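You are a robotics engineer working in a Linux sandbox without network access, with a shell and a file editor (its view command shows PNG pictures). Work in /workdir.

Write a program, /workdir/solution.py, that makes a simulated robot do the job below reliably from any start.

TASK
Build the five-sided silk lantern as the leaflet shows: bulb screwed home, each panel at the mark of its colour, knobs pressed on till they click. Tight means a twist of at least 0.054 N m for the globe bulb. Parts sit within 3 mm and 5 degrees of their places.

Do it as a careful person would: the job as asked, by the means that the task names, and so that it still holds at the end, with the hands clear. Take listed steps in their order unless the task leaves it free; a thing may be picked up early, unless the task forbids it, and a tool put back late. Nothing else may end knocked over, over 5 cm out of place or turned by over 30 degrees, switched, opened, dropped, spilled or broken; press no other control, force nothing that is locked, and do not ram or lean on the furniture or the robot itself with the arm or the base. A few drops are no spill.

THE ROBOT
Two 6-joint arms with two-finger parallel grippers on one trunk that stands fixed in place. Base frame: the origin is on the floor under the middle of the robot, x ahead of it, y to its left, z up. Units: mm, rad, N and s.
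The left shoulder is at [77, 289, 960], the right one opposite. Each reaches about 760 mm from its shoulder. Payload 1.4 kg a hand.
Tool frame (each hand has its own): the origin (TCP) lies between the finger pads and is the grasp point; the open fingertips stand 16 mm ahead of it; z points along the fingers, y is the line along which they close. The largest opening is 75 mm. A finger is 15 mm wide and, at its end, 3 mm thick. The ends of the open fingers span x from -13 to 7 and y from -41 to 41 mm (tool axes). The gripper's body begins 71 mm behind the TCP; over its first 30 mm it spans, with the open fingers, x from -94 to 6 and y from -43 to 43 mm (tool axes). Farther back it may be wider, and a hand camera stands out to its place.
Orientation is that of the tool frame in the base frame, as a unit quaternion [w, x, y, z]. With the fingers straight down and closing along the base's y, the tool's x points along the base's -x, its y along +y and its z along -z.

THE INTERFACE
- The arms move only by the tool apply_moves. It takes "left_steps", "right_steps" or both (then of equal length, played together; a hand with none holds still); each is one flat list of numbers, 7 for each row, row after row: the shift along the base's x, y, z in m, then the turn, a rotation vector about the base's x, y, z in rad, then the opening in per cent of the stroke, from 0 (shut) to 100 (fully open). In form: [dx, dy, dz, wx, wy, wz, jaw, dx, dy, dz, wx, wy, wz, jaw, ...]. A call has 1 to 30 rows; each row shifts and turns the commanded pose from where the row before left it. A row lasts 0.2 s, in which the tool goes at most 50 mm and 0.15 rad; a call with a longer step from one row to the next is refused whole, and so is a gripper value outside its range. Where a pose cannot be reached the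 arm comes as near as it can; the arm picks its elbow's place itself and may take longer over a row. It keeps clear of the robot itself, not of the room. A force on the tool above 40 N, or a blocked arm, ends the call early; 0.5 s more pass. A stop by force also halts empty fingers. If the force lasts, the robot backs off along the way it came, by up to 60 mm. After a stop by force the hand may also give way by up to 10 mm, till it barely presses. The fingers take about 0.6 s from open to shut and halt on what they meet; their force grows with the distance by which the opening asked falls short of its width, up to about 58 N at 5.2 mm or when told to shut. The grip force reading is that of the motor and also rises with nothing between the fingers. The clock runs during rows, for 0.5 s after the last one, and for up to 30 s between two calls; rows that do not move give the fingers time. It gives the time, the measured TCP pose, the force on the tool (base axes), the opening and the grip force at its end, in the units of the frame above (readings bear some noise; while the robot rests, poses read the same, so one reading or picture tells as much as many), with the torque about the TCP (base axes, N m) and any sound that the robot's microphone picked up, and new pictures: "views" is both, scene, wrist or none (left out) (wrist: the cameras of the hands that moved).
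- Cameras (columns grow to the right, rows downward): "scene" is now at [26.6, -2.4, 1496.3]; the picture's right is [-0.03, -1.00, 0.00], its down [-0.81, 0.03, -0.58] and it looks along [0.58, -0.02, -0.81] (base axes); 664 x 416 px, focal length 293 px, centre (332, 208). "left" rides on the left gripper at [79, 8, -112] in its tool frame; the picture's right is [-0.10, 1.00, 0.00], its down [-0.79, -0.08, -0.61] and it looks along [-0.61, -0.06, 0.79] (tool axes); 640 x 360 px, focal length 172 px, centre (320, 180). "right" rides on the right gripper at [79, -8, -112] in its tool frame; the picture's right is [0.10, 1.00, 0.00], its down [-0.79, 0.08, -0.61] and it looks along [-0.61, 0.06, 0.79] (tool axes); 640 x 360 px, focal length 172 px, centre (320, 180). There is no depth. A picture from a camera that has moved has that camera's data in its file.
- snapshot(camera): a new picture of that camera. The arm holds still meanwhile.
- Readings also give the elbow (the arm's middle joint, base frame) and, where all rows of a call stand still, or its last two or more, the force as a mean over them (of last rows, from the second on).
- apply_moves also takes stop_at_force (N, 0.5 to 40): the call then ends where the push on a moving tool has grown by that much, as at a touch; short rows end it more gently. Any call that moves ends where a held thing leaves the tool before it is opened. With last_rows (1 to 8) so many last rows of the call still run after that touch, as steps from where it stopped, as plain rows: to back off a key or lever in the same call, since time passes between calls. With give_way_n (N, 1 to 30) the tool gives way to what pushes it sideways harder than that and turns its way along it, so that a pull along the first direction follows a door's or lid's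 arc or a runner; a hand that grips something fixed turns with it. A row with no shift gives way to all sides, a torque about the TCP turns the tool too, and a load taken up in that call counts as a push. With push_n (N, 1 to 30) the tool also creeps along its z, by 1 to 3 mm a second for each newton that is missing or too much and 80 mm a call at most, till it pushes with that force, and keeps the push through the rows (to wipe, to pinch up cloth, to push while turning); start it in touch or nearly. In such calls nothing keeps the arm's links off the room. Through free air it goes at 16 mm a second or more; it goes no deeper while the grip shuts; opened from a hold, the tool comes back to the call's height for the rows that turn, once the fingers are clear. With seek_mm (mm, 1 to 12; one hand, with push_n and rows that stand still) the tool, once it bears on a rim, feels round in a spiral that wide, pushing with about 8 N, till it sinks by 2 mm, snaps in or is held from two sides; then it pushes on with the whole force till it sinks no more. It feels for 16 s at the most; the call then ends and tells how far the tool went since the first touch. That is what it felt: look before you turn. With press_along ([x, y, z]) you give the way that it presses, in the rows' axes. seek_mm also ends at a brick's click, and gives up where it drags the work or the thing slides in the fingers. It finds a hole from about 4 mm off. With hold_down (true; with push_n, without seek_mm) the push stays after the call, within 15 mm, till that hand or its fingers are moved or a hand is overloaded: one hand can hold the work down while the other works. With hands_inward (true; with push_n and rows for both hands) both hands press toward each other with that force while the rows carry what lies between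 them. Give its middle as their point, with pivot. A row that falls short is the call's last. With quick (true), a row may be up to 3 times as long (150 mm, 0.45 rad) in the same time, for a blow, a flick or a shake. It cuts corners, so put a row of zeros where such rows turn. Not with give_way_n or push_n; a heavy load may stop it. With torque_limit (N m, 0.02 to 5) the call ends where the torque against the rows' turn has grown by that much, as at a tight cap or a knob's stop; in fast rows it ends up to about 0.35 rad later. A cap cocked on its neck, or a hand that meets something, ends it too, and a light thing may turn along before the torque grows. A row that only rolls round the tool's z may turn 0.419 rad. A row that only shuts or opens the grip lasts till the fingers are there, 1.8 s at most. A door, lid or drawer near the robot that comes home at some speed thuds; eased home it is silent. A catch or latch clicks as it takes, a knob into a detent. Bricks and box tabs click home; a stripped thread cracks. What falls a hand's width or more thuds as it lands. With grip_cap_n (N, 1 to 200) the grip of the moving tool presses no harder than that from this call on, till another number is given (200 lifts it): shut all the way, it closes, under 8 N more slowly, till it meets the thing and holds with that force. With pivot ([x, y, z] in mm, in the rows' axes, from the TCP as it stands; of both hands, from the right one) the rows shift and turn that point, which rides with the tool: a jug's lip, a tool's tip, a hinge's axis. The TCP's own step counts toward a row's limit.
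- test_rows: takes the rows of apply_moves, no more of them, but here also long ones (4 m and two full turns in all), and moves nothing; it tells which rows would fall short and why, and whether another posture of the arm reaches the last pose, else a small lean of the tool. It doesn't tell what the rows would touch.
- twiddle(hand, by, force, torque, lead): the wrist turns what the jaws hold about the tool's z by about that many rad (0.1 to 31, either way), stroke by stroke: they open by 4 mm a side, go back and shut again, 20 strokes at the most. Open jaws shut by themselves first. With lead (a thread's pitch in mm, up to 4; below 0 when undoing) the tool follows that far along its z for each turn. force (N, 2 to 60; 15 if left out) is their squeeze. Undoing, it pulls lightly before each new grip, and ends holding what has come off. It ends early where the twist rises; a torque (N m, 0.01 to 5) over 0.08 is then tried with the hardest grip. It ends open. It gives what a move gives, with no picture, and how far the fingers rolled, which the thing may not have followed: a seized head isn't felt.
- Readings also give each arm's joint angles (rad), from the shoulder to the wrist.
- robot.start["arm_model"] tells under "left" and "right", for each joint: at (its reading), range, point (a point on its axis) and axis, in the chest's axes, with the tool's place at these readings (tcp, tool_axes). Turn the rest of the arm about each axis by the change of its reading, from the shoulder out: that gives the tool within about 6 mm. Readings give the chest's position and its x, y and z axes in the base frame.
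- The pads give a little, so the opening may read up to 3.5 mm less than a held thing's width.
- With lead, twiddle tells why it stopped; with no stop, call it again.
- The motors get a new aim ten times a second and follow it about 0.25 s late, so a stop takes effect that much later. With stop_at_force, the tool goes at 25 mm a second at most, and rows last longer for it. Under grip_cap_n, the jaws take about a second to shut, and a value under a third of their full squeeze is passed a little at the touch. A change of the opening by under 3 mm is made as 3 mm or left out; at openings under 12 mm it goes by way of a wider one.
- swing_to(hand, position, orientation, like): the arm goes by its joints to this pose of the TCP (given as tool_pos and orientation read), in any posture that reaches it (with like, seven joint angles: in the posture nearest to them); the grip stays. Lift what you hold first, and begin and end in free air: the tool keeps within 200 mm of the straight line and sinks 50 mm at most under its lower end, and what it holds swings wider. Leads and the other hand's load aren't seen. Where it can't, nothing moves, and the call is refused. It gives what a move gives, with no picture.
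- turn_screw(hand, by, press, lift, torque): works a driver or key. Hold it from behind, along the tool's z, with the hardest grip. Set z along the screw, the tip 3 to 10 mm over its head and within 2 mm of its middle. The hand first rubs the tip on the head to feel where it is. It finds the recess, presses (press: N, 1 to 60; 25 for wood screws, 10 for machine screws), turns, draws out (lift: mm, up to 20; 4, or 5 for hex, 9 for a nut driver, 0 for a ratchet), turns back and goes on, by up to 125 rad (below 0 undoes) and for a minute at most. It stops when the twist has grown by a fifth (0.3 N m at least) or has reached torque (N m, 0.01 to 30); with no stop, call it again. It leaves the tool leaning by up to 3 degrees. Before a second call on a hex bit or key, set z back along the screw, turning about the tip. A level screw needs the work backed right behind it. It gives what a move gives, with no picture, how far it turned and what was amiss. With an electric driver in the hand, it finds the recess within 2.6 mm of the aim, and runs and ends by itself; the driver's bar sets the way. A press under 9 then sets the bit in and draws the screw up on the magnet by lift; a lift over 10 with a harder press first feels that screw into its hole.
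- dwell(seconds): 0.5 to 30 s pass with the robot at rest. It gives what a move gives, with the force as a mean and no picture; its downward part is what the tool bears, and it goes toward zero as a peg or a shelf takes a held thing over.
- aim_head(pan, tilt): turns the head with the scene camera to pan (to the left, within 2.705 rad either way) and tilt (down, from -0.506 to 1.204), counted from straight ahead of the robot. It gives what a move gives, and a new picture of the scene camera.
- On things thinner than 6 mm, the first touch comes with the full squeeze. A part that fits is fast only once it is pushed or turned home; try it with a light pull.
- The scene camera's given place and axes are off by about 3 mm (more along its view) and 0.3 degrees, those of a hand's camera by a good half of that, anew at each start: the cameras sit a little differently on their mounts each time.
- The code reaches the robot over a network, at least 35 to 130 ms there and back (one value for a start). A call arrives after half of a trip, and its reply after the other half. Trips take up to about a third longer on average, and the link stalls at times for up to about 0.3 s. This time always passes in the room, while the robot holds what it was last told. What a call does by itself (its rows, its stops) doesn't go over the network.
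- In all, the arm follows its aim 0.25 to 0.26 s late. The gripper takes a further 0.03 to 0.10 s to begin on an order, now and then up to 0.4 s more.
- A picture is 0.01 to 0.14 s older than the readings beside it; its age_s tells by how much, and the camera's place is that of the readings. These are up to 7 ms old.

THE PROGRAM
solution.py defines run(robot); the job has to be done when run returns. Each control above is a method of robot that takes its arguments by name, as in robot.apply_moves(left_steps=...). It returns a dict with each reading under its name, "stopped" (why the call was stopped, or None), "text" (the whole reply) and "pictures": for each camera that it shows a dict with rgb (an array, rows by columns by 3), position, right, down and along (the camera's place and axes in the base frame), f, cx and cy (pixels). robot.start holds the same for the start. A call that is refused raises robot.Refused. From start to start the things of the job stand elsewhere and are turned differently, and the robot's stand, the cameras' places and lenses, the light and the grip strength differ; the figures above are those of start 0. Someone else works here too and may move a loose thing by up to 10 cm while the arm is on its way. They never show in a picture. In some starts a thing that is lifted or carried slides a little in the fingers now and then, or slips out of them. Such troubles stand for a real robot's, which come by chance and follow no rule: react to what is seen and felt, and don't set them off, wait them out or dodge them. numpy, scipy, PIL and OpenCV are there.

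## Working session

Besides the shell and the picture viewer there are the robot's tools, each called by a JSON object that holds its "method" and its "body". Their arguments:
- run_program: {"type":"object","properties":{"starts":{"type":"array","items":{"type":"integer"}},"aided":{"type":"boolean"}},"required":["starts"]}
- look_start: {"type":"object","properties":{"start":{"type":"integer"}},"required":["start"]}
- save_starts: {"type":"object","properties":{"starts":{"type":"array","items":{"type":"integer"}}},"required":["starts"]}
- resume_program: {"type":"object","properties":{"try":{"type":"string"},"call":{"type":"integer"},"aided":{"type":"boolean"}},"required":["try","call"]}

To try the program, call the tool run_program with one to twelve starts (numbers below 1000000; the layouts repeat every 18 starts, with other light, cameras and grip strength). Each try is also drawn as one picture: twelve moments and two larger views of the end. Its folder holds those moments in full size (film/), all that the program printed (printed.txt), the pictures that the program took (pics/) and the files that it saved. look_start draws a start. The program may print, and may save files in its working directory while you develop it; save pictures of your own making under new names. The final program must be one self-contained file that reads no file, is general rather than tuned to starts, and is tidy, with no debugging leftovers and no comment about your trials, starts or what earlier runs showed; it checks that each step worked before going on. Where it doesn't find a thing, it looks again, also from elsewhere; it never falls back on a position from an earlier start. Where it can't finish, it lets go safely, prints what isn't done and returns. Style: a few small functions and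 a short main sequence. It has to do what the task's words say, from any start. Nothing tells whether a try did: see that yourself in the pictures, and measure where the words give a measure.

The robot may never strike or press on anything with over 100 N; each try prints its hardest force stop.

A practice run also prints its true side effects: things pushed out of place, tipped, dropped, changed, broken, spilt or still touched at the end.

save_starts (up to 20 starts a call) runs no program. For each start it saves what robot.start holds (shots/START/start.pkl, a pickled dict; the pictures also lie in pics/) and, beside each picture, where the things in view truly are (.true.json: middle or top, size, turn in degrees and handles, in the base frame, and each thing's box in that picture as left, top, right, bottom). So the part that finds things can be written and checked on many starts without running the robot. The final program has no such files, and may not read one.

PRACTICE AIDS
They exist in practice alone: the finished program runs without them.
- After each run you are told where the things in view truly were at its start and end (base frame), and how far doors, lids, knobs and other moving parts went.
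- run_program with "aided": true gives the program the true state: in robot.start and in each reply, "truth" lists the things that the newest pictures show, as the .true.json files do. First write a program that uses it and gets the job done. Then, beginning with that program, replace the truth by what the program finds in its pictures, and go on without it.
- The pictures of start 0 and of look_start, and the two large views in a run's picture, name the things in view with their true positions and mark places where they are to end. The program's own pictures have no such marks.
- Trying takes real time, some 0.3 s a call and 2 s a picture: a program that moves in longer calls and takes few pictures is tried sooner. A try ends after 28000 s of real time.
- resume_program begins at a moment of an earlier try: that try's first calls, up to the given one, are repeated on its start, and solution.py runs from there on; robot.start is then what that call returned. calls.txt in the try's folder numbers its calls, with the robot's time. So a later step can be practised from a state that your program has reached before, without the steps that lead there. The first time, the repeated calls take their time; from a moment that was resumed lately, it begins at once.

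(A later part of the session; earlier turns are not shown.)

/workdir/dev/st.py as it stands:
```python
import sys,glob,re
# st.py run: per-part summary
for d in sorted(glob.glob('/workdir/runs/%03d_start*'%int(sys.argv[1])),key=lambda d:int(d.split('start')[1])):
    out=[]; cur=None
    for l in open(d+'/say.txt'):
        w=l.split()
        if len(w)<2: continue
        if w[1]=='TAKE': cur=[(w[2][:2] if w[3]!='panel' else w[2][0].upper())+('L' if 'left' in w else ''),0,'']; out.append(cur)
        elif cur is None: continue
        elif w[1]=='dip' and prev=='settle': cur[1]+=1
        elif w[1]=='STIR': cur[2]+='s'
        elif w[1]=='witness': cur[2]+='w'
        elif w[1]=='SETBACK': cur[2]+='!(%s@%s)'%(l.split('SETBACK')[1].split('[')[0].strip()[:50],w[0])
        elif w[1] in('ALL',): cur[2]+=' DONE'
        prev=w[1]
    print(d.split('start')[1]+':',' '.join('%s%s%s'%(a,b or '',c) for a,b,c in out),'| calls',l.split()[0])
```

{"method": "run_program", "body": {"starts": [54,55,57,58,60,61,63,64,66,67,69,71], "aided": true}}

```text
start 54: the program ran to its end; ended at 804 s after 386 calls; force stops 0; side effects: none; picture: runs/053_start54/film.png
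truly, at the start (base frame, mm): lantern base middle [547.0, -46.0, 770.0], turned -94.0 degrees; grooved post middle [610.0, -222.0, 816.0], turned 175.0 degrees; blue silk panel middle [437.0, -288.0, 801.0], turned -10.0 degrees; grooved post middle [606.0, -267.0, 816.0], turned 175.0 degrees; red silk panel middle [424.0, -364.0, 801.0], turned -10.0 degrees; grooved post middle [603.0, -312.0, 816.0], turned 175.0 degrees; yellow silk panel middle [443.0, -257.0, 801.0], turned -10.0 degrees; grooved post middle [599.0, -357.0, 816.0], turned 175.0 degrees; green silk panel middle [430.0, -328.0, 801.0], turned -10.0 degrees; grooved post middle [595.0, -402.0, 816.0], turned 175.0 degrees; purple silk panel middle [418.0, -395.0, 801.0], turned -10.0 degrees; five-sided crown ring middle [580.0, 177.0, 745.0], turned -89.0 degrees; globe bulb middle [564.0, 357.0, 756.0], turned 150.0 degrees; brass ball knob middle [360.0, 29.0, 750.0], turned -43.0 degrees; brass ball knob middle [457.0, 170.0, 750.0], turned -114.0 degrees; brass ball knob middle [379.0, 136.0, 750.0], turned -147.0 degrees
truly, at the end (base frame, mm): lantern base middle [438.0, -92.0, 770.0], turned -76.0 degrees; grooved post middle [498.0, -77.0, 832.0], turned 14.0 degrees; blue silk panel middle [437.0, -288.0, 801.0], turned -10.0 degrees; grooved post middle [434.0, -22.0, 832.0], turned 86.0 degrees; red silk panel middle [424.0, -364.0, 801.0], turned -10.0 degrees; grooved post middle [466.0, -155.0, 832.0], turned -58.0 degrees; yellow silk panel middle [371.0, -109.0, 829.0], turned 104.0 degrees; grooved post middle [362.0, -67.0, 832.0], turned 157.0 degrees; green silk panel middle [430.0, -329.0, 801.0], turned -10.0 degrees; grooved post middle [381.0, -149.0, 832.0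], turned -130.0 degrees; purple silk panel middle [419.0, -394.0, 801.0], turned -10.0 degrees; five-sided crown ring middle [580.0, 177.0, 745.0], turned -89.0 degrees; globe bulb middle [428.0, -94.0, 818.0], turned 113.0 degrees; brass ball knob middle [360.0, 29.0, 750.0], turned -43.0 degrees; brass ball knob middle [457.0, 170.0, 750.0], turned -114.0 degrees; brass ball knob middle [379.0, 136.0, 750.0], turned -147.0 degrees
Trying again, as no grasp takes the blue panel to its place
Trying again, as no grasp takes the blue panel to its place
Trying again, as no grasp takes the blue panel to its place
Trying again, as no grasp takes the blue panel to its place
Trying again, as no grasp takes the blue panel to its place
Trying again, as no grasp takes the blue panel to its place
Trying again, as no grasp takes the blue panel to its place
Trying again, as no grasp takes the blue panel to its place
Trying again, as no grasp takes the blue panel to its place
Trying again, as no grasp takes the blue panel to its place
Trying again, as no grasp takes the blue panel to its place
Giving up, as no grasp takes the blue panel to its place. Not done: setting the panels, setting the ring, pressing on the knobs.

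start 55: the program ran to its end; ended at 1278 s after 769 calls; force stops 0; side effects: none; picture: runs/053_start55/film.png
truly, at the start (base frame, mm): lantern base middle [378.0, -112.0, 770.0], turned 84.0 degrees; grooved post middle [456.0, -280.0, 816.0], turned 172.0 degrees; blue silk panel middle [306.0, -347.0, 801.0], turned 12.0 degrees; grooved post middle [449.0, -324.0, 816.0], turned 172.0 degrees; red silk panel middle [322.0, -422.0, 801.0], turned 12.0 degrees; grooved post middle [442.0, -369.0, 816.0], turned 172.0 degrees; yellow silk panel middle [299.0, -316.0, 801.0], turned 12.0 degrees; grooved post middle [436.0, -413.0, 816.0], turned 172.0 degrees; green silk panel middle [314.0, -387.0, 801.0], turned 12.0 degrees; grooved post middle [429.0, -458.0, 816.0], turned 172.0 degrees; purple silk panel middle [329.0, -453.0, 801.0], turned 12.0 degrees; five-sided crown ring middle [386.0, 137.0, 745.0], turned -102.0 degrees; globe bulb middle [391.0, 316.0, 756.0], turned 115.0 degrees; brass ball knob middle [189.0, -122.0, 750.0], turned -76.0 degrees; brass ball knob middle [241.0, 152.0, 750.0], turned -52.0 degrees; brass ball knob middle [236.0, 61.0, 750.0], turned -118.0 degrees
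truly, at the end (base frame, mm): lantern base middle [346.0, -113.0, 770.0], turned 79.0 degrees; grooved post middle [421.0, -84.0, 832.0], turned 25.0 degrees; blue silk panel middle [302.0, -139.0, 829.0], turned 115.0 degrees; grooved post middle [347.0, -43.0, 832.0], turned 97.0 degrees; red silk panel middle [363.0, -173.0, 829.0], turned 7.0 degrees; grooved post middle [405.0, -167.0, 832.0], turned -47.0 degrees; yellow silk panel middle [413.0, -126.0, 829.0], turned 79.0 degrees; grooved post middle [285.0, -101.0, 832.0], turned 169.0 degrees; green silk panel middle [383.0, -64.0, 829.0], turned -29.0 degrees; grooved post middle [321.0, -178.0, 832.0], turned -119.0 degrees; purple silk panel middle [315.0, -72.0, 829.0], turned 43.0 degrees; five-sided crown ring middle [362.0, -121.0, 890.0], turned -137.0 degrees; globe bulb middle [356.0, -115.0, 818.0], turned 57.0 degrees; brass ball knob middle [321.0, -178.0, 905.0], turned 64.0 degrees; brass ball knob middle [405.0, -167.0, 905.0], turned -108.0 degrees; brass ball knob middle [421.0, -85.0, 905.0], turned -160.0 degrees
575   [apply_moves]  heard: snap
613   [apply_moves]  heard: snap
694   [apply_moves]  heard: snap
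732   [apply_moves]  heard: snap
765   [apply_moves]  heard: snap
The lantern is built.

start 57: the program ran to its end; ended at 1182 s after 666 calls; force stops 0; side effects: none; picture: runs/053_start57/film.png
truly, at the start (base frame, mm): lantern base middle [353.0, -152.0, 770.0], turned -94.0 degrees; grooved post middle [447.0, -340.0, 816.0], turned -179.0 degrees; blue silk panel middle [310.0, -343.0, 801.0], turned 10.0 degrees; grooved post middle [448.0, -385.0, 816.0], turned -179.0 degrees; red silk panel middle [323.0, -419.0, 801.0], turned 10.0 degrees; grooved post middle [448.0, -430.0, 816.0], turned -179.0 degrees; yellow silk panel middle [304.0, -312.0, 801.0], turned 10.0 degrees; grooved post middle [449.0, -475.0, 816.0], turned -179.0 degrees; green silk panel middle [317.0, -383.0, 801.0], turned 10.0 degrees; grooved post middle [450.0, -520.0, 816.0], turned -179.0 degrees; purple silk panel middle [329.0, -450.0, 801.0], turned 10.0 degrees; five-sided crown ring middle [414.0, 128.0, 745.0], turned -86.0 degrees; globe bulb middle [302.0, 276.0, 756.0], turned -57.0 degrees; brass ball knob middle [260.0, 10.0, 750.0], turned -53.0 degrees; brass ball knob middle [210.0, 63.0, 750.0], turned -30.0 degrees; brass ball knob middle [271.0, 195.0, 750.0], turned -84.0 degrees
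truly, at the end (base frame, mm): lantern base middle [343.0, -130.0, 770.0], turned -73.0 degrees; grooved post middle [402.0, -113.0, 832.0], turned 17.0 degrees; blue silk panel middle [368.0, -87.0, 829.0], turned -37.0 degrees; grooved post middle [334.0, -61.0, 832.0], turned 90.0 degrees; red silk panel middle [299.0, -86.0, 829.0], turned 35.0 degrees; grooved post middle [374.0, -192.0, 832.0], turned -55.0 degrees; yellow silk panel middle [277.0, -151.0, 829.0], turned 106.0 degrees; grooved post middle [265.0, -110.0, 832.0], turned 161.0 degrees; green silk panel middle [331.0, -192.0, 829.0], turned -1.0 degrees; grooved post middle [289.0, -191.0, 832.0], turned -127.0 degrees; purple silk panel middle [388.0, -153.0, 829.0], turned 70.0 degrees; five-sided crown ring middle [342.0, -130.0, 890.0], turned -73.0 degrees; globe bulb middle [333.0, -133.0, 818.0], turned 64.0 degrees; brass ball knob middle [402.0, -113.0, 905.0], turned 15.0 degrees; brass ball knob middle [374.0, -192.0, 905.0], turned -83.0 degrees; brass ball knob middle [265.0, -110.0, 905.0], turned 104.0 degrees
508   [apply_moves]  heard: snap
552   [apply_moves]  heard: snap
587   [apply_moves]  heard: snap
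626   [apply_moves]  heard: snap
662   [apply_moves]  heard: snap
The lantern is built.

start 58: the program ran to its end; ended at 1414 s after 831 calls; force stops 0; side effects: none; picture: runs/053_start58/film.png
truly, at the start (base frame, mm): lantern base middle [488.0, 45.0, 770.0], turned -84.0 degrees; grooved post middle [559.0, -179.0, 816.0], turned -177.0 degrees; blue silk panel middle [408.0, -182.0, 801.0], turned 27.0 degrees; grooved post middle [561.0, -224.0, 816.0], turned -177.0 degrees; red silk panel middle [443.0, -250.0, 801.0], turned 27.0 degrees; grooved post middle [563.0, -269.0, 816.0], turned -177.0 degrees; yellow silk panel middle [394.0, -154.0, 801.0], turned 27.0 degrees; grooved post middle [565.0, -314.0, 816.0], turned -177.0 degrees; green silk panel middle [427.0, -218.0, 801.0], turned 27.0 degrees; grooved post middle [567.0, -359.0, 816.0], turned -177.0 degrees; purple silk panel middle [458.0, -278.0, 801.0], turned 27.0 degrees; five-sided crown ring middle [523.0, 287.0, 745.0], turned 94.0 degrees; globe bulb middle [499.0, 422.0, 756.0], turned -120.0 degrees; brass ball knob middle [323.0, 63.0, 750.0], turned -137.0 degrees; brass ball knob middle [334.0, 126.0, 750.0], turned 153.0 degrees; brass ball knob middle [299.0, 185.0, 750.0], turned -99.0 degrees
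truly, at the end (base frame, mm): lantern base middle [414.0, -6.0, 770.0], turned -60.0 degrees; grooved post middle [468.0, 25.0, 832.0], turned 30.0 degrees; blue silk panel middle [428.0, 42.0, 829.0], turned -24.0 degrees; grooved post middle [390.0, 59.0, 832.0], turned 102.0 degrees; red silk panel middle [362.0, 28.0, 829.0], turned 48.0 degrees; grooved post middle [459.0, -59.0, 832.0], turned -42.0 degrees; yellow silk panel middle [355.0, -41.0, 829.0], turned 120.0 degrees; grooved post middle [334.0, -4.0, 832.0], turned 174.0 degrees; green silk panel middle [417.0, -68.0, 829.0], turned 12.0 degrees; grooved post middle [376.0, -77.0, 832.0], turned -114.0 degrees; purple silk panel middle [463.0, -17.0, 829.0], turned 85.0 degrees; five-sided crown ring middle [397.0, -11.0, 890.0], turned 85.0 degrees; globe bulb middle [405.0, -12.0, 818.0], turned 167.0 degrees; brass ball knob middle [377.0, -77.0, 905.0], turned -83.0 degrees; brass ball knob middle [467.0, 25.0, 905.0], turned 161.0 degrees; brass ball knob middle [459.0, -59.0, 905.0], turned -136.0 degrees
641   [apply_moves]  heard: snap
678   [apply_moves]  heard: snap
743   [apply_moves]  heard: snap
784   [apply_moves]  heard: snap
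827   [apply_moves]  heard: snap
The lantern is built.

start 60: the program ran to its end; ended at 1057 s after 635 calls; force stops 0; side effects: none; picture: runs/053_start60/film.png
truly, at the start (base frame, mm): lantern base middle [321.0, -136.0, 770.0], turned 111.0 degrees; grooved post middle [449.0, -342.0, 816.0], turned 172.0 degrees; blue silk panel middle [309.0, -394.0, 801.0], turned -7.0 degrees; grooved post middle [442.0, -386.0, 816.0], turned 172.0 degrees; red silk panel middle [300.0, -470.0, 801.0], turned -7.0 degrees; grooved post middle [436.0, -431.0, 816.0], turned 172.0 degrees; yellow silk panel middle [313.0, -362.0, 801.0], turned -7.0 degrees; grooved post middle [430.0, -476.0, 816.0], turned 172.0 degrees; green silk panel middle [304.0, -434.0, 801.0], turned -7.0 degrees; grooved post middle [424.0, -520.0, 816.0], turned 172.0 degrees; purple silk panel middle [297.0, -501.0, 801.0], turned -7.0 degrees; five-sided crown ring middle [420.0, 119.0, 745.0], turned -88.0 degrees; globe bulb middle [292.0, 283.0, 757.0], turned 178.0 degrees; brass ball knob middle [221.0, 34.0, 750.0], turned 27.0 degrees; brass ball knob middle [264.0, 59.0, 750.0], turned -60.0 degrees; brass ball knob middle [206.0, 137.0, 750.0], turned 35.0 degrees
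truly, at the end (base frame, mm): lantern base middle [321.0, -134.0, 770.0], turned 102.0 degrees; grooved post middle [378.0, -78.0, 832.0], turned 48.0 degrees; blue silk panel middle [291.0, -176.0, 829.0], turned -42.0 degrees; grooved post middle [396.0, -162.0, 832.0], turned -24.0 degrees; red silk panel middle [359.0, -183.0, 829.0], turned 30.0 degrees; grooved post middle [295.0, -70.0, 832.0], turned 121.0 degrees; yellow silk panel middle [387.0, -120.0, 829.0], turned 102.0 degrees; grooved post middle [323.0, -204.0, 832.0], turned -96.0 degrees; green silk panel middle [336.0, -74.0, 829.0], turned -6.0 degrees; grooved post middle [260.0, -147.0, 832.0], turned -168.0 degrees; purple silk panel middle [277.0, -109.0, 829.0], turned 65.0 degrees; five-sided crown ring middle [336.0, -125.0, 890.0], turned -42.0 degrees; globe bulb middle [331.0, -132.0, 818.0], turned 94.0 degrees; brass ball knob middle [378.0, -79.0, 905.0], turned -41.0 degrees; brass ball knob middle [396.0, -162.0, 905.0], turned 173.0 degrees; brass ball knob middle [323.0, -204.0, 905.0], turned 179.0 degrees
482   [apply_moves]  heard: snap
519   [apply_moves]  heard: snap
558   [apply_moves]  heard: snap
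591   [apply_moves]  heard: snap
631   [apply_moves]  heard: snap
The lantern is built.

start 61: the program ran to its end; ended at 1105 s after 664 calls; force stops 0; side effects: none; picture: runs/053_start61/film.png
truly, at the start (base frame, mm): lantern base middle [473.0, -95.0, 770.0], turned 168.0 degrees; grooved post middle [547.0, -285.0, 816.0], turned 176.0 degrees; blue silk panel middle [384.0, -298.0, 801.0], turned 25.0 degrees; grooved post middle [544.0, -330.0, 816.0], turned 176.0 degrees; red silk panel middle [416.0, -368.0, 801.0], turned 25.0 degrees; grooved post middle [541.0, -375.0, 816.0], turned 176.0 degrees; yellow silk panel middle [370.0, -270.0, 801.0], turned 25.0 degrees; grooved post middle [538.0, -420.0, 816.0], turned 176.0 degrees; green silk panel middle [401.0, -335.0, 801.0], turned 25.0 degrees; grooved post middle [535.0, -464.0, 816.0], turned 176.0 degrees; purple silk panel middle [430.0, -396.0, 801.0], turned 25.0 degrees; five-sided crown ring middle [515.0, 188.0, 745.0], turned -89.0 degrees; globe bulb middle [544.0, 345.0, 756.0], turned 124.0 degrees; brass ball knob middle [334.0, 108.0, 750.0], turned 158.0 degrees; brass ball knob middle [355.0, 162.0, 750.0], turned -82.0 degrees; brass ball knob middle [395.0, 170.0, 750.0], turned 23.0 degrees
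truly, at the end (base frame, mm): lantern base middle [387.0, -113.0, 770.0], turned 168.0 degrees; grooved post middle [442.0, -54.0, 832.0], turned 42.0 degrees; blue silk panel middle [413.0, -156.0, 829.0], turned 24.0 degrees; grooved post middle [451.0, -139.0, 832.0], turned -29.0 degrees; red silk panel middle [446.0, -96.0, 829.0], turned 96.0 degrees; grooved post middle [359.0, -37.0, 832.0], turned 115.0 degrees; yellow silk panel middle [400.0, -46.0, 829.0], turned -11.0 degrees; grooved post middle [374.0, -173.0, 832.0], turned -103.0 degrees; green silk panel middle [338.0, -73.0, 829.0], turned 60.0 degrees; grooved post middle [317.0, -111.0, 832.0], turned -174.0 degrees; purple silk panel middle [345.0, -142.0, 829.0], turned -47.0 degrees; five-sided crown ring middle [396.0, -107.0, 890.0], turned -120.0 degrees; globe bulb middle [389.0, -103.0, 818.0], turned 74.0 degrees; brass ball knob middle [451.0, -139.0, 905.0], turned 127.0 degrees; brass ball knob middle [374.0, -173.0, 905.0], turned -115.0 degrees; brass ball knob middle [442.0, -54.0, 905.0], turned -41.0 degrees
501   [apply_moves]  heard: snap
546   [apply_moves]  heard: snap
583   [apply_moves]  heard: snap
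623   [apply_moves]  heard: snap
660   [apply_moves]  heard: snap
The lantern is built.

start 63: the program ran to its end; ended at 1130 s after 708 calls; force stops 0; side effects: none; picture: runs/053_start63/film.png
truly, at the start (base frame, mm): lantern base middle [427.0, -33.0, 770.0], turned 97.0 degrees; grooved post middle [566.0, -243.0, 816.0], turned 172.0 degrees; blue silk panel middle [418.0, -281.0, 801.0], turned -8.0 degrees; grooved post middle [559.0, -287.0, 816.0], turned 172.0 degrees; red silk panel middle [407.0, -357.0, 801.0], turned -8.0 degrees; grooved post middle [553.0, -332.0, 816.0], turned 172.0 degrees; yellow silk panel middle [422.0, -250.0, 801.0], turned -8.0 degrees; grooved post middle [546.0, -376.0, 816.0], turned 172.0 degrees; green silk panel middle [412.0, -321.0, 801.0], turned -8.0 degrees; grooved post middle [540.0, -421.0, 816.0], turned 172.0 degrees; purple silk panel middle [403.0, -388.0, 801.0], turned -8.0 degrees; five-sided crown ring middle [511.0, 231.0, 745.0], turned -83.0 degrees; globe bulb middle [514.0, 412.0, 756.0], turned 62.0 degrees; brass ball knob middle [321.0, 112.0, 750.0], turned -5.0 degrees; brass ball knob middle [384.0, 132.0, 750.0], turned -64.0 degrees; brass ball knob middle [377.0, 223.0, 750.0], turned 17.0 degrees
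truly, at the end (base frame, mm): lantern base middle [380.0, -103.0, 770.0], turned 97.0 degrees; grooved post middle [443.0, -53.0, 832.0], turned 43.0 degrees; blue silk panel middle [348.0, -143.0, 829.0], turned -47.0 degrees; grooved post middle [453.0, -137.0, 832.0], turned -28.0 degrees; red silk panel middle [415.0, -156.0, 829.0], turned 25.0 degrees; grooved post middle [360.0, -37.0, 832.0], turned 115.0 degrees; yellow silk panel middle [448.0, -94.0, 829.0], turned 97.0 degrees; grooved post middle [377.0, -173.0, 832.0], turned -101.0 degrees; green silk panel middle [401.0, -45.0, 829.0], turned -11.0 degrees; grooved post middle [319.0, -111.0, 832.0], turned -173.0 degrees; purple silk panel middle [339.0, -75.0, 829.0], turned 61.0 degrees; five-sided crown ring middle [398.0, -107.0, 890.0], turned -119.0 degrees; globe bulb middle [390.0, -102.0, 818.0], turned 98.0 degrees; brass ball knob middle [453.0, -137.0, 905.0], turned -38.0 degrees; brass ball knob middle [377.0, -173.0, 905.0], turned -111.0 degrees; brass ball knob middle [443.0, -53.0, 905.0], turned 61.0 degrees
557   [apply_moves]  heard: snap
593   [apply_moves]  heard: snap
630   [apply_moves]  heard: snap
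670   [apply_moves]  heard: snap
704   [apply_moves]  heard: snap
The lantern is built.

start 64: the program ran to its end; ended at 1633 s after 1023 calls; force stops 0; side effects: none; picture: runs/053_start64/film.png
truly, at the start (base frame, mm): lantern base middle [450.0, -13.0, 770.0], turned -90.0 degrees; grooved post middle [502.0, -164.0, 816.0], turned 173.0 degrees; blue silk panel middle [352.0, -230.0, 801.0], turned 16.0 degrees; grooved post middle [497.0, -208.0, 816.0], turned 173.0 degrees; red silk panel middle [373.0, -304.0, 801.0], turned 16.0 degrees; grooved post middle [491.0, -253.0, 816.0], turned 173.0 degrees; yellow silk panel middle [343.0, -200.0, 801.0], turned 16.0 degrees; grooved post middle [486.0, -298.0, 816.0], turned 173.0 degrees; green silk panel middle [363.0, -269.0, 801.0], turned 16.0 degrees; grooved post middle [481.0, -342.0, 816.0], turned 173.0 degrees; purple silk panel middle [381.0, -334.0, 801.0], turned 16.0 degrees; five-sided crown ring middle [467.0, 236.0, 745.0], turned -89.0 degrees; globe bulb middle [392.0, 357.0, 756.0], turned -100.0 degrees; brass ball knob middle [311.0, 77.0, 750.0], turned -146.0 degrees; brass ball knob middle [334.0, 134.0, 750.0], turned 155.0 degrees; brass ball knob middle [323.0, 251.0, 750.0], turned 176.0 degrees
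truly, at the end (base frame, mm): lantern base middle [350.0, -64.0, 770.0], turned -113.0 degrees; grooved post middle [388.0, -5.0, 832.0], turned 49.0 degrees; blue silk panel middle [398.0, -46.0, 829.0], turned 103.0 degrees; grooved post middle [407.0, -88.0, 832.0], turned -23.0 degrees; red silk panel middle [346.0, -2.0, 829.0], turned -5.0 degrees; grooved post middle [303.0, 2.0, 832.0], turned 122.0 degrees; yellow silk panel middle [286.0, -37.0, 829.0], turned 67.0 degrees; grooved post middle [334.0, -132.0, 832.0], turned -95.0 degrees; green silk panel middle [302.0, -104.0, 829.0], turned -41.0 degrees; grooved post middle [270.0, -76.0, 832.0], turned -167.0 degrees; purple silk panel middle [371.0, -110.0, 829.0], turned 31.0 degrees; five-sided crown ring middle [349.0, -63.0, 890.0], turned -113.0 degrees; globe bulb middle [340.0, -60.0, 818.0], turned 140.0 degrees; brass ball knob middle [388.0, -5.0, 905.0], turned -7.0 degrees; brass ball knob middle [407.0, -88.0, 905.0], turned -87.0 degrees; brass ball knob middle [270.0, -76.0, 905.0], turned 59.0 degrees
512   [apply_moves]  heard: snap
548   [apply_moves]  heard: snap
589   [apply_moves]  heard: snap
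Trying again, as the knob is not home
669   [apply_moves]  heard: snap
Trying again, as the knob is not home
Trying again, as the knob is not home
Trying again, as the knob is not home
Trying again, as the knob is not home
1019   [apply_moves]  heard: snap
The lantern is built.

start 66: the program ran to its end; ended at 1262 s after 744 calls; force stops 0; side effects: none; picture: runs/053_start66/film.png
truly, at the start (base frame, mm): lantern base middle [347.0, 73.0, 770.0], turned 2.0 degrees; grooved post middle [425.0, -71.0, 816.0], turned -172.0 degrees; blue silk panel middle [296.0, -148.0, 801.0], turned 14.0 degrees; grooved post middle [432.0, -116.0, 816.0], turned -172.0 degrees; red silk panel middle [315.0, -222.0, 801.0], turned 14.0 degrees; grooved post middle [438.0, -160.0, 816.0], turned -172.0 degrees; yellow silk panel middle [289.0, -118.0, 801.0], turned 14.0 degrees; grooved post middle [445.0, -205.0, 816.0], turned -172.0 degrees; green silk panel middle [306.0, -187.0, 801.0], turned 14.0 degrees; grooved post middle [451.0, -250.0, 816.0], turned -172.0 degrees; purple silk panel middle [323.0, -253.0, 801.0], turned 14.0 degrees; five-sided crown ring middle [391.0, 306.0, 745.0], turned -179.0 degrees; globe bulb middle [450.0, 468.0, 756.0], turned -29.0 degrees; brass ball knob middle [203.0, 133.0, 750.0], turned 167.0 degrees; brass ball knob middle [241.0, 238.0, 750.0], turned -89.0 degrees; brass ball knob middle [193.0, 228.0, 750.0], turned -155.0 degrees
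truly, at the end (base frame, mm): lantern base middle [294.0, 28.0, 770.0], turned 19.0 degrees; grooved post middle [355.0, 62.0, 832.0], turned 37.0 degrees; blue silk panel middle [250.0, 51.0, 829.0], turned 55.0 degrees; grooved post middle [274.0, 86.0, 832.0], turned 109.0 degrees; red silk panel middle [251.0, -17.0, 829.0], turned 128.0 degrees; grooved post middle [357.0, -23.0, 832.0], turned -35.0 degrees; yellow silk panel middle [316.0, -37.0, 829.0], turned 19.0 degrees; grooved post middle [226.0, 17.0, 832.0], turned 179.0 degrees; green silk panel middle [356.0, 19.0, 829.0], turned 91.0 degrees; grooved post middle [277.0, -51.0, 832.0], turned -107.0 degrees; purple silk panel middle [315.0, 74.0, 829.0], turned -17.0 degrees; five-sided crown ring middle [289.0, 18.0, 890.0], turned 91.0 degrees; globe bulb middle [298.0, 18.0, 818.0], turned 84.0 degrees; brass ball knob middle [277.0, -51.0, 905.0], turned -54.0 degrees; brass ball knob middle [355.0, 61.0, 905.0], turned 64.0 degrees; brass ball knob middle [357.0, -23.0, 905.0], turned 43.0 degrees
584   [apply_moves]  heard: snap
622   [apply_moves]  heard: snap
661   [apply_moves]  heard: snap
701   [apply_moves]  heard: snap
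740   [apply_moves]  heard: snap
The lantern is built.

start 67: the program ran to its end; ended at 1098 s after 686 calls; force stops 0; side effects: none; picture: runs/053_start67/film.png
truly, at the start (base frame, mm): lantern base middle [329.0, -149.0, 770.0], turned 167.0 degrees; grooved post middle [411.0, -312.0, 816.0], turned -171.0 degrees; blue silk panel middle [292.0, -348.0, 801.0], turned -16.0 degrees; grooved post middle [418.0, -356.0, 816.0], turned -171.0 degrees; red silk panel middle [271.0, -422.0, 801.0], turned -16.0 degrees; grooved post middle [425.0, -401.0, 816.0], turned -171.0 degrees; yellow silk panel middle [301.0, -318.0, 801.0], turned -16.0 degrees; grooved post middle [432.0, -445.0, 816.0], turned -171.0 degrees; green silk panel middle [281.0, -388.0, 801.0], turned -16.0 degrees; grooved post middle [439.0, -490.0, 816.0], turned -171.0 degrees; purple silk panel middle [263.0, -452.0, 801.0], turned -16.0 degrees; five-sided crown ring middle [406.0, 133.0, 745.0], turned -104.0 degrees; globe bulb middle [308.0, 312.0, 756.0], turned 84.0 degrees; brass ball knob middle [275.0, 65.0, 750.0], turned -86.0 degrees; brass ball knob middle [258.0, 18.0, 750.0], turned 178.0 degrees; brass ball knob middle [228.0, 93.0, 750.0], turned -87.0 degrees
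truly, at the end (base frame, mm): lantern base middle [329.0, -143.0, 770.0], turned 167.0 degrees; grooved post middle [386.0, -85.0, 832.0], turned 41.0 degrees; blue silk panel middle [354.0, -187.0, 829.0], turned 24.0 degrees; grooved post middle [393.0, -170.0, 832.0], turned -30.0 degrees; red silk panel middle [389.0, -127.0, 829.0], turned 95.0 degrees; grooved post middle [302.0, -67.0, 832.0], turned 113.0 degrees; yellow silk panel middle [344.0, -77.0, 829.0], turned -12.0 degrees; grooved post middle [315.0, -204.0, 832.0], turned -102.0 degrees; green silk panel middle [281.0, -103.0, 829.0], turned 59.0 degrees; grooved post middle [259.0, -140.0, 832.0], turned -174.0 degrees; purple silk panel middle [288.0, -172.0, 829.0], turned -49.0 degrees; five-sided crown ring middle [339.0, -138.0, 890.0], turned -121.0 degrees; globe bulb middle [331.0, -133.0, 818.0], turned 62.0 degrees; brass ball knob middle [393.0, -170.0, 905.0], turned -110.0 degrees; brass ball knob middle [386.0, -85.0, 905.0], turned 153.0 degrees; brass ball knob middle [259.0, -140.0, 905.0], turned 144.0 degrees
512   [apply_moves]  heard: snap
Trying again, as the fingers missed the knob
Trying again, as the knob is not where it was
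577   [apply_moves]  heard: snap
613   [apply_moves]  heard: snap
649   [apply_moves]  heard: snap
682   [apply_moves]  heard: snap
The lantern is built.

start 69: the program ran to its end; ended at 1137 s after 692 calls; force stops 0; side effects: none; picture: runs/053_start69/film.png
truly, at the start (base frame, mm): lantern base middle [383.0, -8.0, 770.0], turned 81.0 degrees; grooved post middle [435.0, -200.0, 816.0], turned -172.0 degrees; blue silk panel middle [316.0, -267.0, 801.0], turned 10.0 degrees; grooved post middle [441.0, -245.0, 816.0], turned -172.0 degrees; red silk panel middle [330.0, -343.0, 801.0], turned 10.0 degrees; grooved post middle [447.0, -289.0, 816.0], turned -172.0 degrees; yellow silk panel middle [310.0, -236.0, 801.0], turned 10.0 degrees; grooved post middle [453.0, -334.0, 816.0], turned -172.0 degrees; green silk panel middle [323.0, -307.0, 801.0], turned 10.0 degrees; grooved post middle [460.0, -378.0, 816.0], turned -172.0 degrees; purple silk panel middle [335.0, -373.0, 801.0], turned 10.0 degrees; five-sided crown ring middle [420.0, 219.0, 745.0], turned -90.0 degrees; globe bulb middle [415.0, 377.0, 756.0], turned -130.0 degrees; brass ball knob middle [292.0, 208.0, 750.0], turned -14.0 degrees; brass ball knob middle [195.0, 78.0, 750.0], turned -81.0 degrees; brass ball knob middle [297.0, 260.0, 750.0], turned -126.0 degrees
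truly, at the end (base frame, mm): lantern base middle [311.0, -76.0, 770.0], turned 85.0 degrees; grooved post middle [383.0, -40.0, 832.0], turned 31.0 degrees; blue silk panel middle [272.0, -106.0, 829.0], turned 121.0 degrees; grooved post middle [305.0, -7.0, 832.0], turned 103.0 degrees; red silk panel middle [334.0, -134.0, 829.0], turned 12.0 degrees; grooved post middle [376.0, -125.0, 832.0], turned -41.0 degrees; yellow silk panel middle [380.0, -82.0, 829.0], turned 85.0 degrees; grooved post middle [249.0, -71.0, 832.0], turned 175.0 degrees; green silk panel middle [344.0, -23.0, 829.0], turned -23.0 degrees; grooved post middle [293.0, -143.0, 832.0], turned -113.0 degrees; purple silk panel middle [277.0, -39.0, 829.0], turned 49.0 degrees; five-sided crown ring middle [328.0, -83.0, 890.0], turned -131.0 degrees; globe bulb middle [322.0, -77.0, 818.0], turned 105.0 degrees; brass ball knob middle [383.0, -40.0, 905.0], turned 31.0 degrees; brass ball knob middle [376.0, -125.0, 905.0], turned 39.0 degrees; brass ball knob middle [249.0, -71.0, 905.0], turned -21.0 degrees
534   [apply_moves]  heard: snap
578   [apply_moves]  heard: snap
612   [apply_moves]  heard: snap
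648   [apply_moves]  heard: snap
688   [apply_moves]  heard: snap
The lantern is built.

start 71: the program ran to its end; ended at 1314 s after 803 calls; force stops 0; side effects: none; picture: runs/053_start71/film.png
truly, at the start (base frame, mm): lantern base middle [460.0, 6.0, 770.0], turned -178.0 degrees; grooved post middle [563.0, -144.0, 816.0], turned 180.0 degrees; blue silk panel middle [446.0, -180.0, 801.0], turned -23.0 degrees; grooved post middle [563.0, -189.0, 816.0], turned 180.0 degrees; red silk panel middle [416.0, -250.0, 801.0], turned -23.0 degrees; grooved post middle [563.0, -234.0, 816.0], turned 180.0 degrees; yellow silk panel middle [459.0, -151.0, 801.0], turned -23.0 degrees; grooved post middle [562.0, -279.0, 816.0], turned 180.0 degrees; green silk panel middle [430.0, -217.0, 801.0], turned -23.0 degrees; grooved post middle [562.0, -324.0, 816.0], turned 180.0 degrees; purple silk panel middle [404.0, -279.0, 801.0], turned -23.0 degrees; five-sided crown ring middle [564.0, 280.0, 745.0], turned -90.0 degrees; globe bulb middle [579.0, 412.0, 756.0], turned -108.0 degrees; brass ball knob middle [432.0, 248.0, 750.0], turned 71.0 degrees; brass ball knob middle [416.0, 164.0, 750.0], turned 169.0 degrees; brass ball knob middle [359.0, 193.0, 750.0], turned 0.0 degrees
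truly, at the end (base frame, mm): lantern base middle [431.0, -13.0, 770.0], turned 149.0 degrees; grooved post middle [503.0, 24.0, 832.0], turned 23.0 degrees; blue silk panel middle [442.0, -63.0, 829.0], turned 5.0 degrees; grooved post middle [430.0, 67.0, 832.0], turned 95.0 degrees; red silk panel middle [493.0, -17.0, 829.0], turned 77.0 degrees; grooved post middle [484.0, -59.0, 832.0], turned -49.0 degrees; yellow silk panel middle [466.0, 46.0, 829.0], turned -31.0 degrees; grooved post middle [366.0, 12.0, 832.0], turned 167.0 degrees; green silk panel middle [398.0, 40.0, 829.0], turned 41.0 degrees; grooved post middle [399.0, -66.0, 832.0], turned -121.0 degrees; purple silk panel middle [382.0, -28.0, 829.0], turned 113.0 degrees; five-sided crown ring middle [445.0, -2.0, 890.0], turned -67.0 degrees; globe bulb middle [436.0, -5.0, 818.0], turned -176.0 degrees; brass ball knob middle [399.0, -66.0, 905.0], turned 88.0 degrees; brass ball knob middle [503.0, 24.0, 905.0], turned 157.0 degrees; brass ball knob middle [484.0, -59.0, 905.0], turned -13.0 degrees
Trying again, as the ring is not where it was
629   [apply_moves]  heard: snap
679   [apply_moves]  heard: snap
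718   [apply_moves]  heard: snap
754   [apply_moves]  heard: snap
799   [apply_moves]  heard: snap
The lantern is built.
```

```bash
cd /workdir; python dev/st.py 53 | cut -c1-420; grep -n "work place\|slid off\|TAKE.*panel\|spot base\|spot panel" runs/053_start54/say.txt | cut -c1-200; sed -n 20,45p runs/053_start54/say.txt | cut -c1-150
```

```text
54: buL1w po po1 po2 po2 po1 po1 Y1!(no grasp takes the blue panel to its place@374)!(no grasp takes the blue panel to its place@376)!(no grasp takes the blue panel to its place@377)!(no grasp takes the blue panel to its place@378)!(no grasp takes the blue panel to its place@379)!(no grasp takes the blue panel to its place@380)!(no grasp takes the blue panel to its place@381)!(no grasp takes the blue panel to its pla
55: kn buL1w po1 po1 po1 po1 po1 Y1 B1 G1 R1 P1 ri1 knL1 knL1 kn6 kn1 kn1 DONE | calls 769
57: buL1w po1 po1 po1 po2 po2 Y1 B1 G1 R1 P1 ri1 knL1 kn1 kn1 kn1 kn1 DONE | calls 666
58: knL buL bu1w po po1 po1 po1 po1 po1 Y2 B2 G1 R1 P2 riL2 knL1 knL1 knL2 kn1 knL1 DONE | calls 831
60: buL1w po1 po1 po1 po1 po2 Y1 B1 G1 R1 P1 ri1 knL1 kn1 kn1 kn1 kn1 DONE | calls 635
61: buL1w po1 po1 po1 po1 po1 Y1 B1 G1 R1 P1 riL1 knL1 knL1 knL1 kn1 kn1 DONE | calls 664
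63: buL1w po1 po2 po1 po1 po1 Y1 B1 G1 R1 P1 riL1 knL1 knL1 knL1 kn1 kn1 DONE | calls 708
64: buL1w po1 po1 po1 po1 po2 Y1 B1 G1 R1 P2 riL1 knL1 knL1 kn1 kn1!(the knob is not home@634) kn1 kn1!(the knob is not home@703) kn1!(the knob is not home@732) kn10!(the knob is not home@867) kn10!(the knob is not home@994) kn1 DONE | calls 1023
66: buL2w po1 po1 po1 po1 po1 Y1 B1 G1 R1 P1 riL1 knL1 knL1 knL1 knL1 knL1 DONE | calls 744
67: buL1w po1 po1 po1 po1 po1 Y1 B1 G1 R1 P1 ri1 knL1 kn!(the fingers missed the knob@535)!(the knob is not where it was@539) kn1 kn1 kn1 kn1 DONE | calls 686
69: buL2w po1 po1 po1 po1 po1 Y1 B1 G1 R1 P1w riL3 knL1 knL2 knL1 kn1 kn1 DONE | calls 692
71: buL buL1w po po1 po1 po1 po1 po1 YL1 B1 G1 R1 P1 riL!(the ring is not where it was@549) riL1ss knL1 knL2 knL1 knL1 kn1 DONE | calls 803
1:5   spot base [532.9 -44.6 740.4] 0.48
3:5   spot panel rack [428.3 -326.9 740.6] 0.12
22:14   work place [424.0 -92.0 740.0] [-109.2 -47.9 -0.9 0.0 0.0 17.4] [0.9 inf 0.4 0.4 0.5]
32:32   slid off by [0.8 -2.8 -0.0 -0.1 -0.1 -0.2] [0.9 inf 0.4 0.4 0.5]
211:342 TAKE yellow panel right cost 1.0 lean 40 40 [440.6 -253.4 746.6]
235:376   spot panel rack [428.1 -326.5 741.2] 0.12
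237:377   spot panel rack [428.0 -326.6 741.2] 0.11
239:378   spot panel rack [428.1 -326.6 741.2] 0.11
241:379   spot panel rack [428.0 -326.5 741.2] 0.11
243:380   spot panel rack [428.1 -326.6 741.2] 0.11
245:381   spot panel rack [428.0 -326.5 741.2] 0.11
247:382   spot panel rack [428.1 -326.6 741.2] 0.11
249:383   spot panel rack [428.1 -326.6 741.2] 0.10
251:384   spot panel rack [427.9 -326.8 741.2] 0.12
253:385   spot panel rack [428.0 -326.6 741.2] 0.12
255:386   spot panel rack [428.1 -326.6 741.2] 0.12
14 CHECKPOINT s2
14 ['blue', 'red', 'yellow', 'green', 'purple'] ['yellow panel', 'blue panel', 'green panel', 'red panel', 'purple panel']
14   work place [424.0 -92.0 740.0] [-109.2 -47.9 -0.9 0.0 0.0 17.4] [0.9 inf 0.4 0.4 0.5]
16     r see base 302/0.87 [1.5 1.5 0.7 0.1 0.0 -0.2] 
19     r see base 286/0.84 [-0.4 2.0 0.1 -0.0 -0.0 0.1] 
23     r see base 270/0.83 [-2.0 0.9 -0.9 0.2 0.5 5.2] 
25     r see base 274/0.84 [0.5 -0.0 -0.4 0.1 0.3 0.6] 
27     r see base 275/0.85 [0.1 0.0 -0.6 0.2 0.4 0.2] 
31     r see base 302/0.82 [0.1 -0.8 -0.4 -0.1 -0.1 -0.2] 
31     r see base 300/0.82 [-0.0 -0.0 -0.6 0.1 0.2 -0.0] 
31    truth base [10.1 0.0 30.0] y-90 t0;
32 CHECKPOINT s3
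32   slid off by [0.8 -2.8 -0.0 -0.1 -0.1 -0.2] [0.9 inf 0.4 0.4 0.5]
35   spot bulb [549.6 387.2 745.7] 0.63
35     l see bulb 48/0.86 [0.1 2.2 -0.9 -0.0 0.1 -2.9] 
35   size_up [0.4 1.3 -0.0 -0.0 -0.0 -2.9]
35 TAKE bulb left cost 0.7 lean 24 50 [549.9 386.1 745.6]
37     l see bulb 49/0.88 [0.3 -3.4 -0.0 -0.2 -0.2 -0.2] 
41     l see bulb 48/0.86 [0.2 0.4 0.6 -0.1 -0.1 0.2] 
47   gripped 39.2 [0.0 0.0 0.2 -0.0 0.1 -0.0] F [-0.9 0.2 1.3]
49     l held bulb 68/0.86 [16.2 1.3 -40.9 -0.7 -1.4 -1.1] 
51   witness at [25.3 -205.0 120.5] lean 29
52     l see base 230/0.85 [-0.1 0.3 2.6 -0.3 -0.0 0.4] 
52     l held bulb 66/0.86 [-57.6 28.3 -57.4 49.3 -28.0 50.2] 
53     r see base 324/0.83 [-1.1 -3.0 -3.5 -0.3 0.3 0.4] 
53     r held bulb 49/0.83 [-54.6 29.3 -61.4 50.4 -24.6 48.9] 
```

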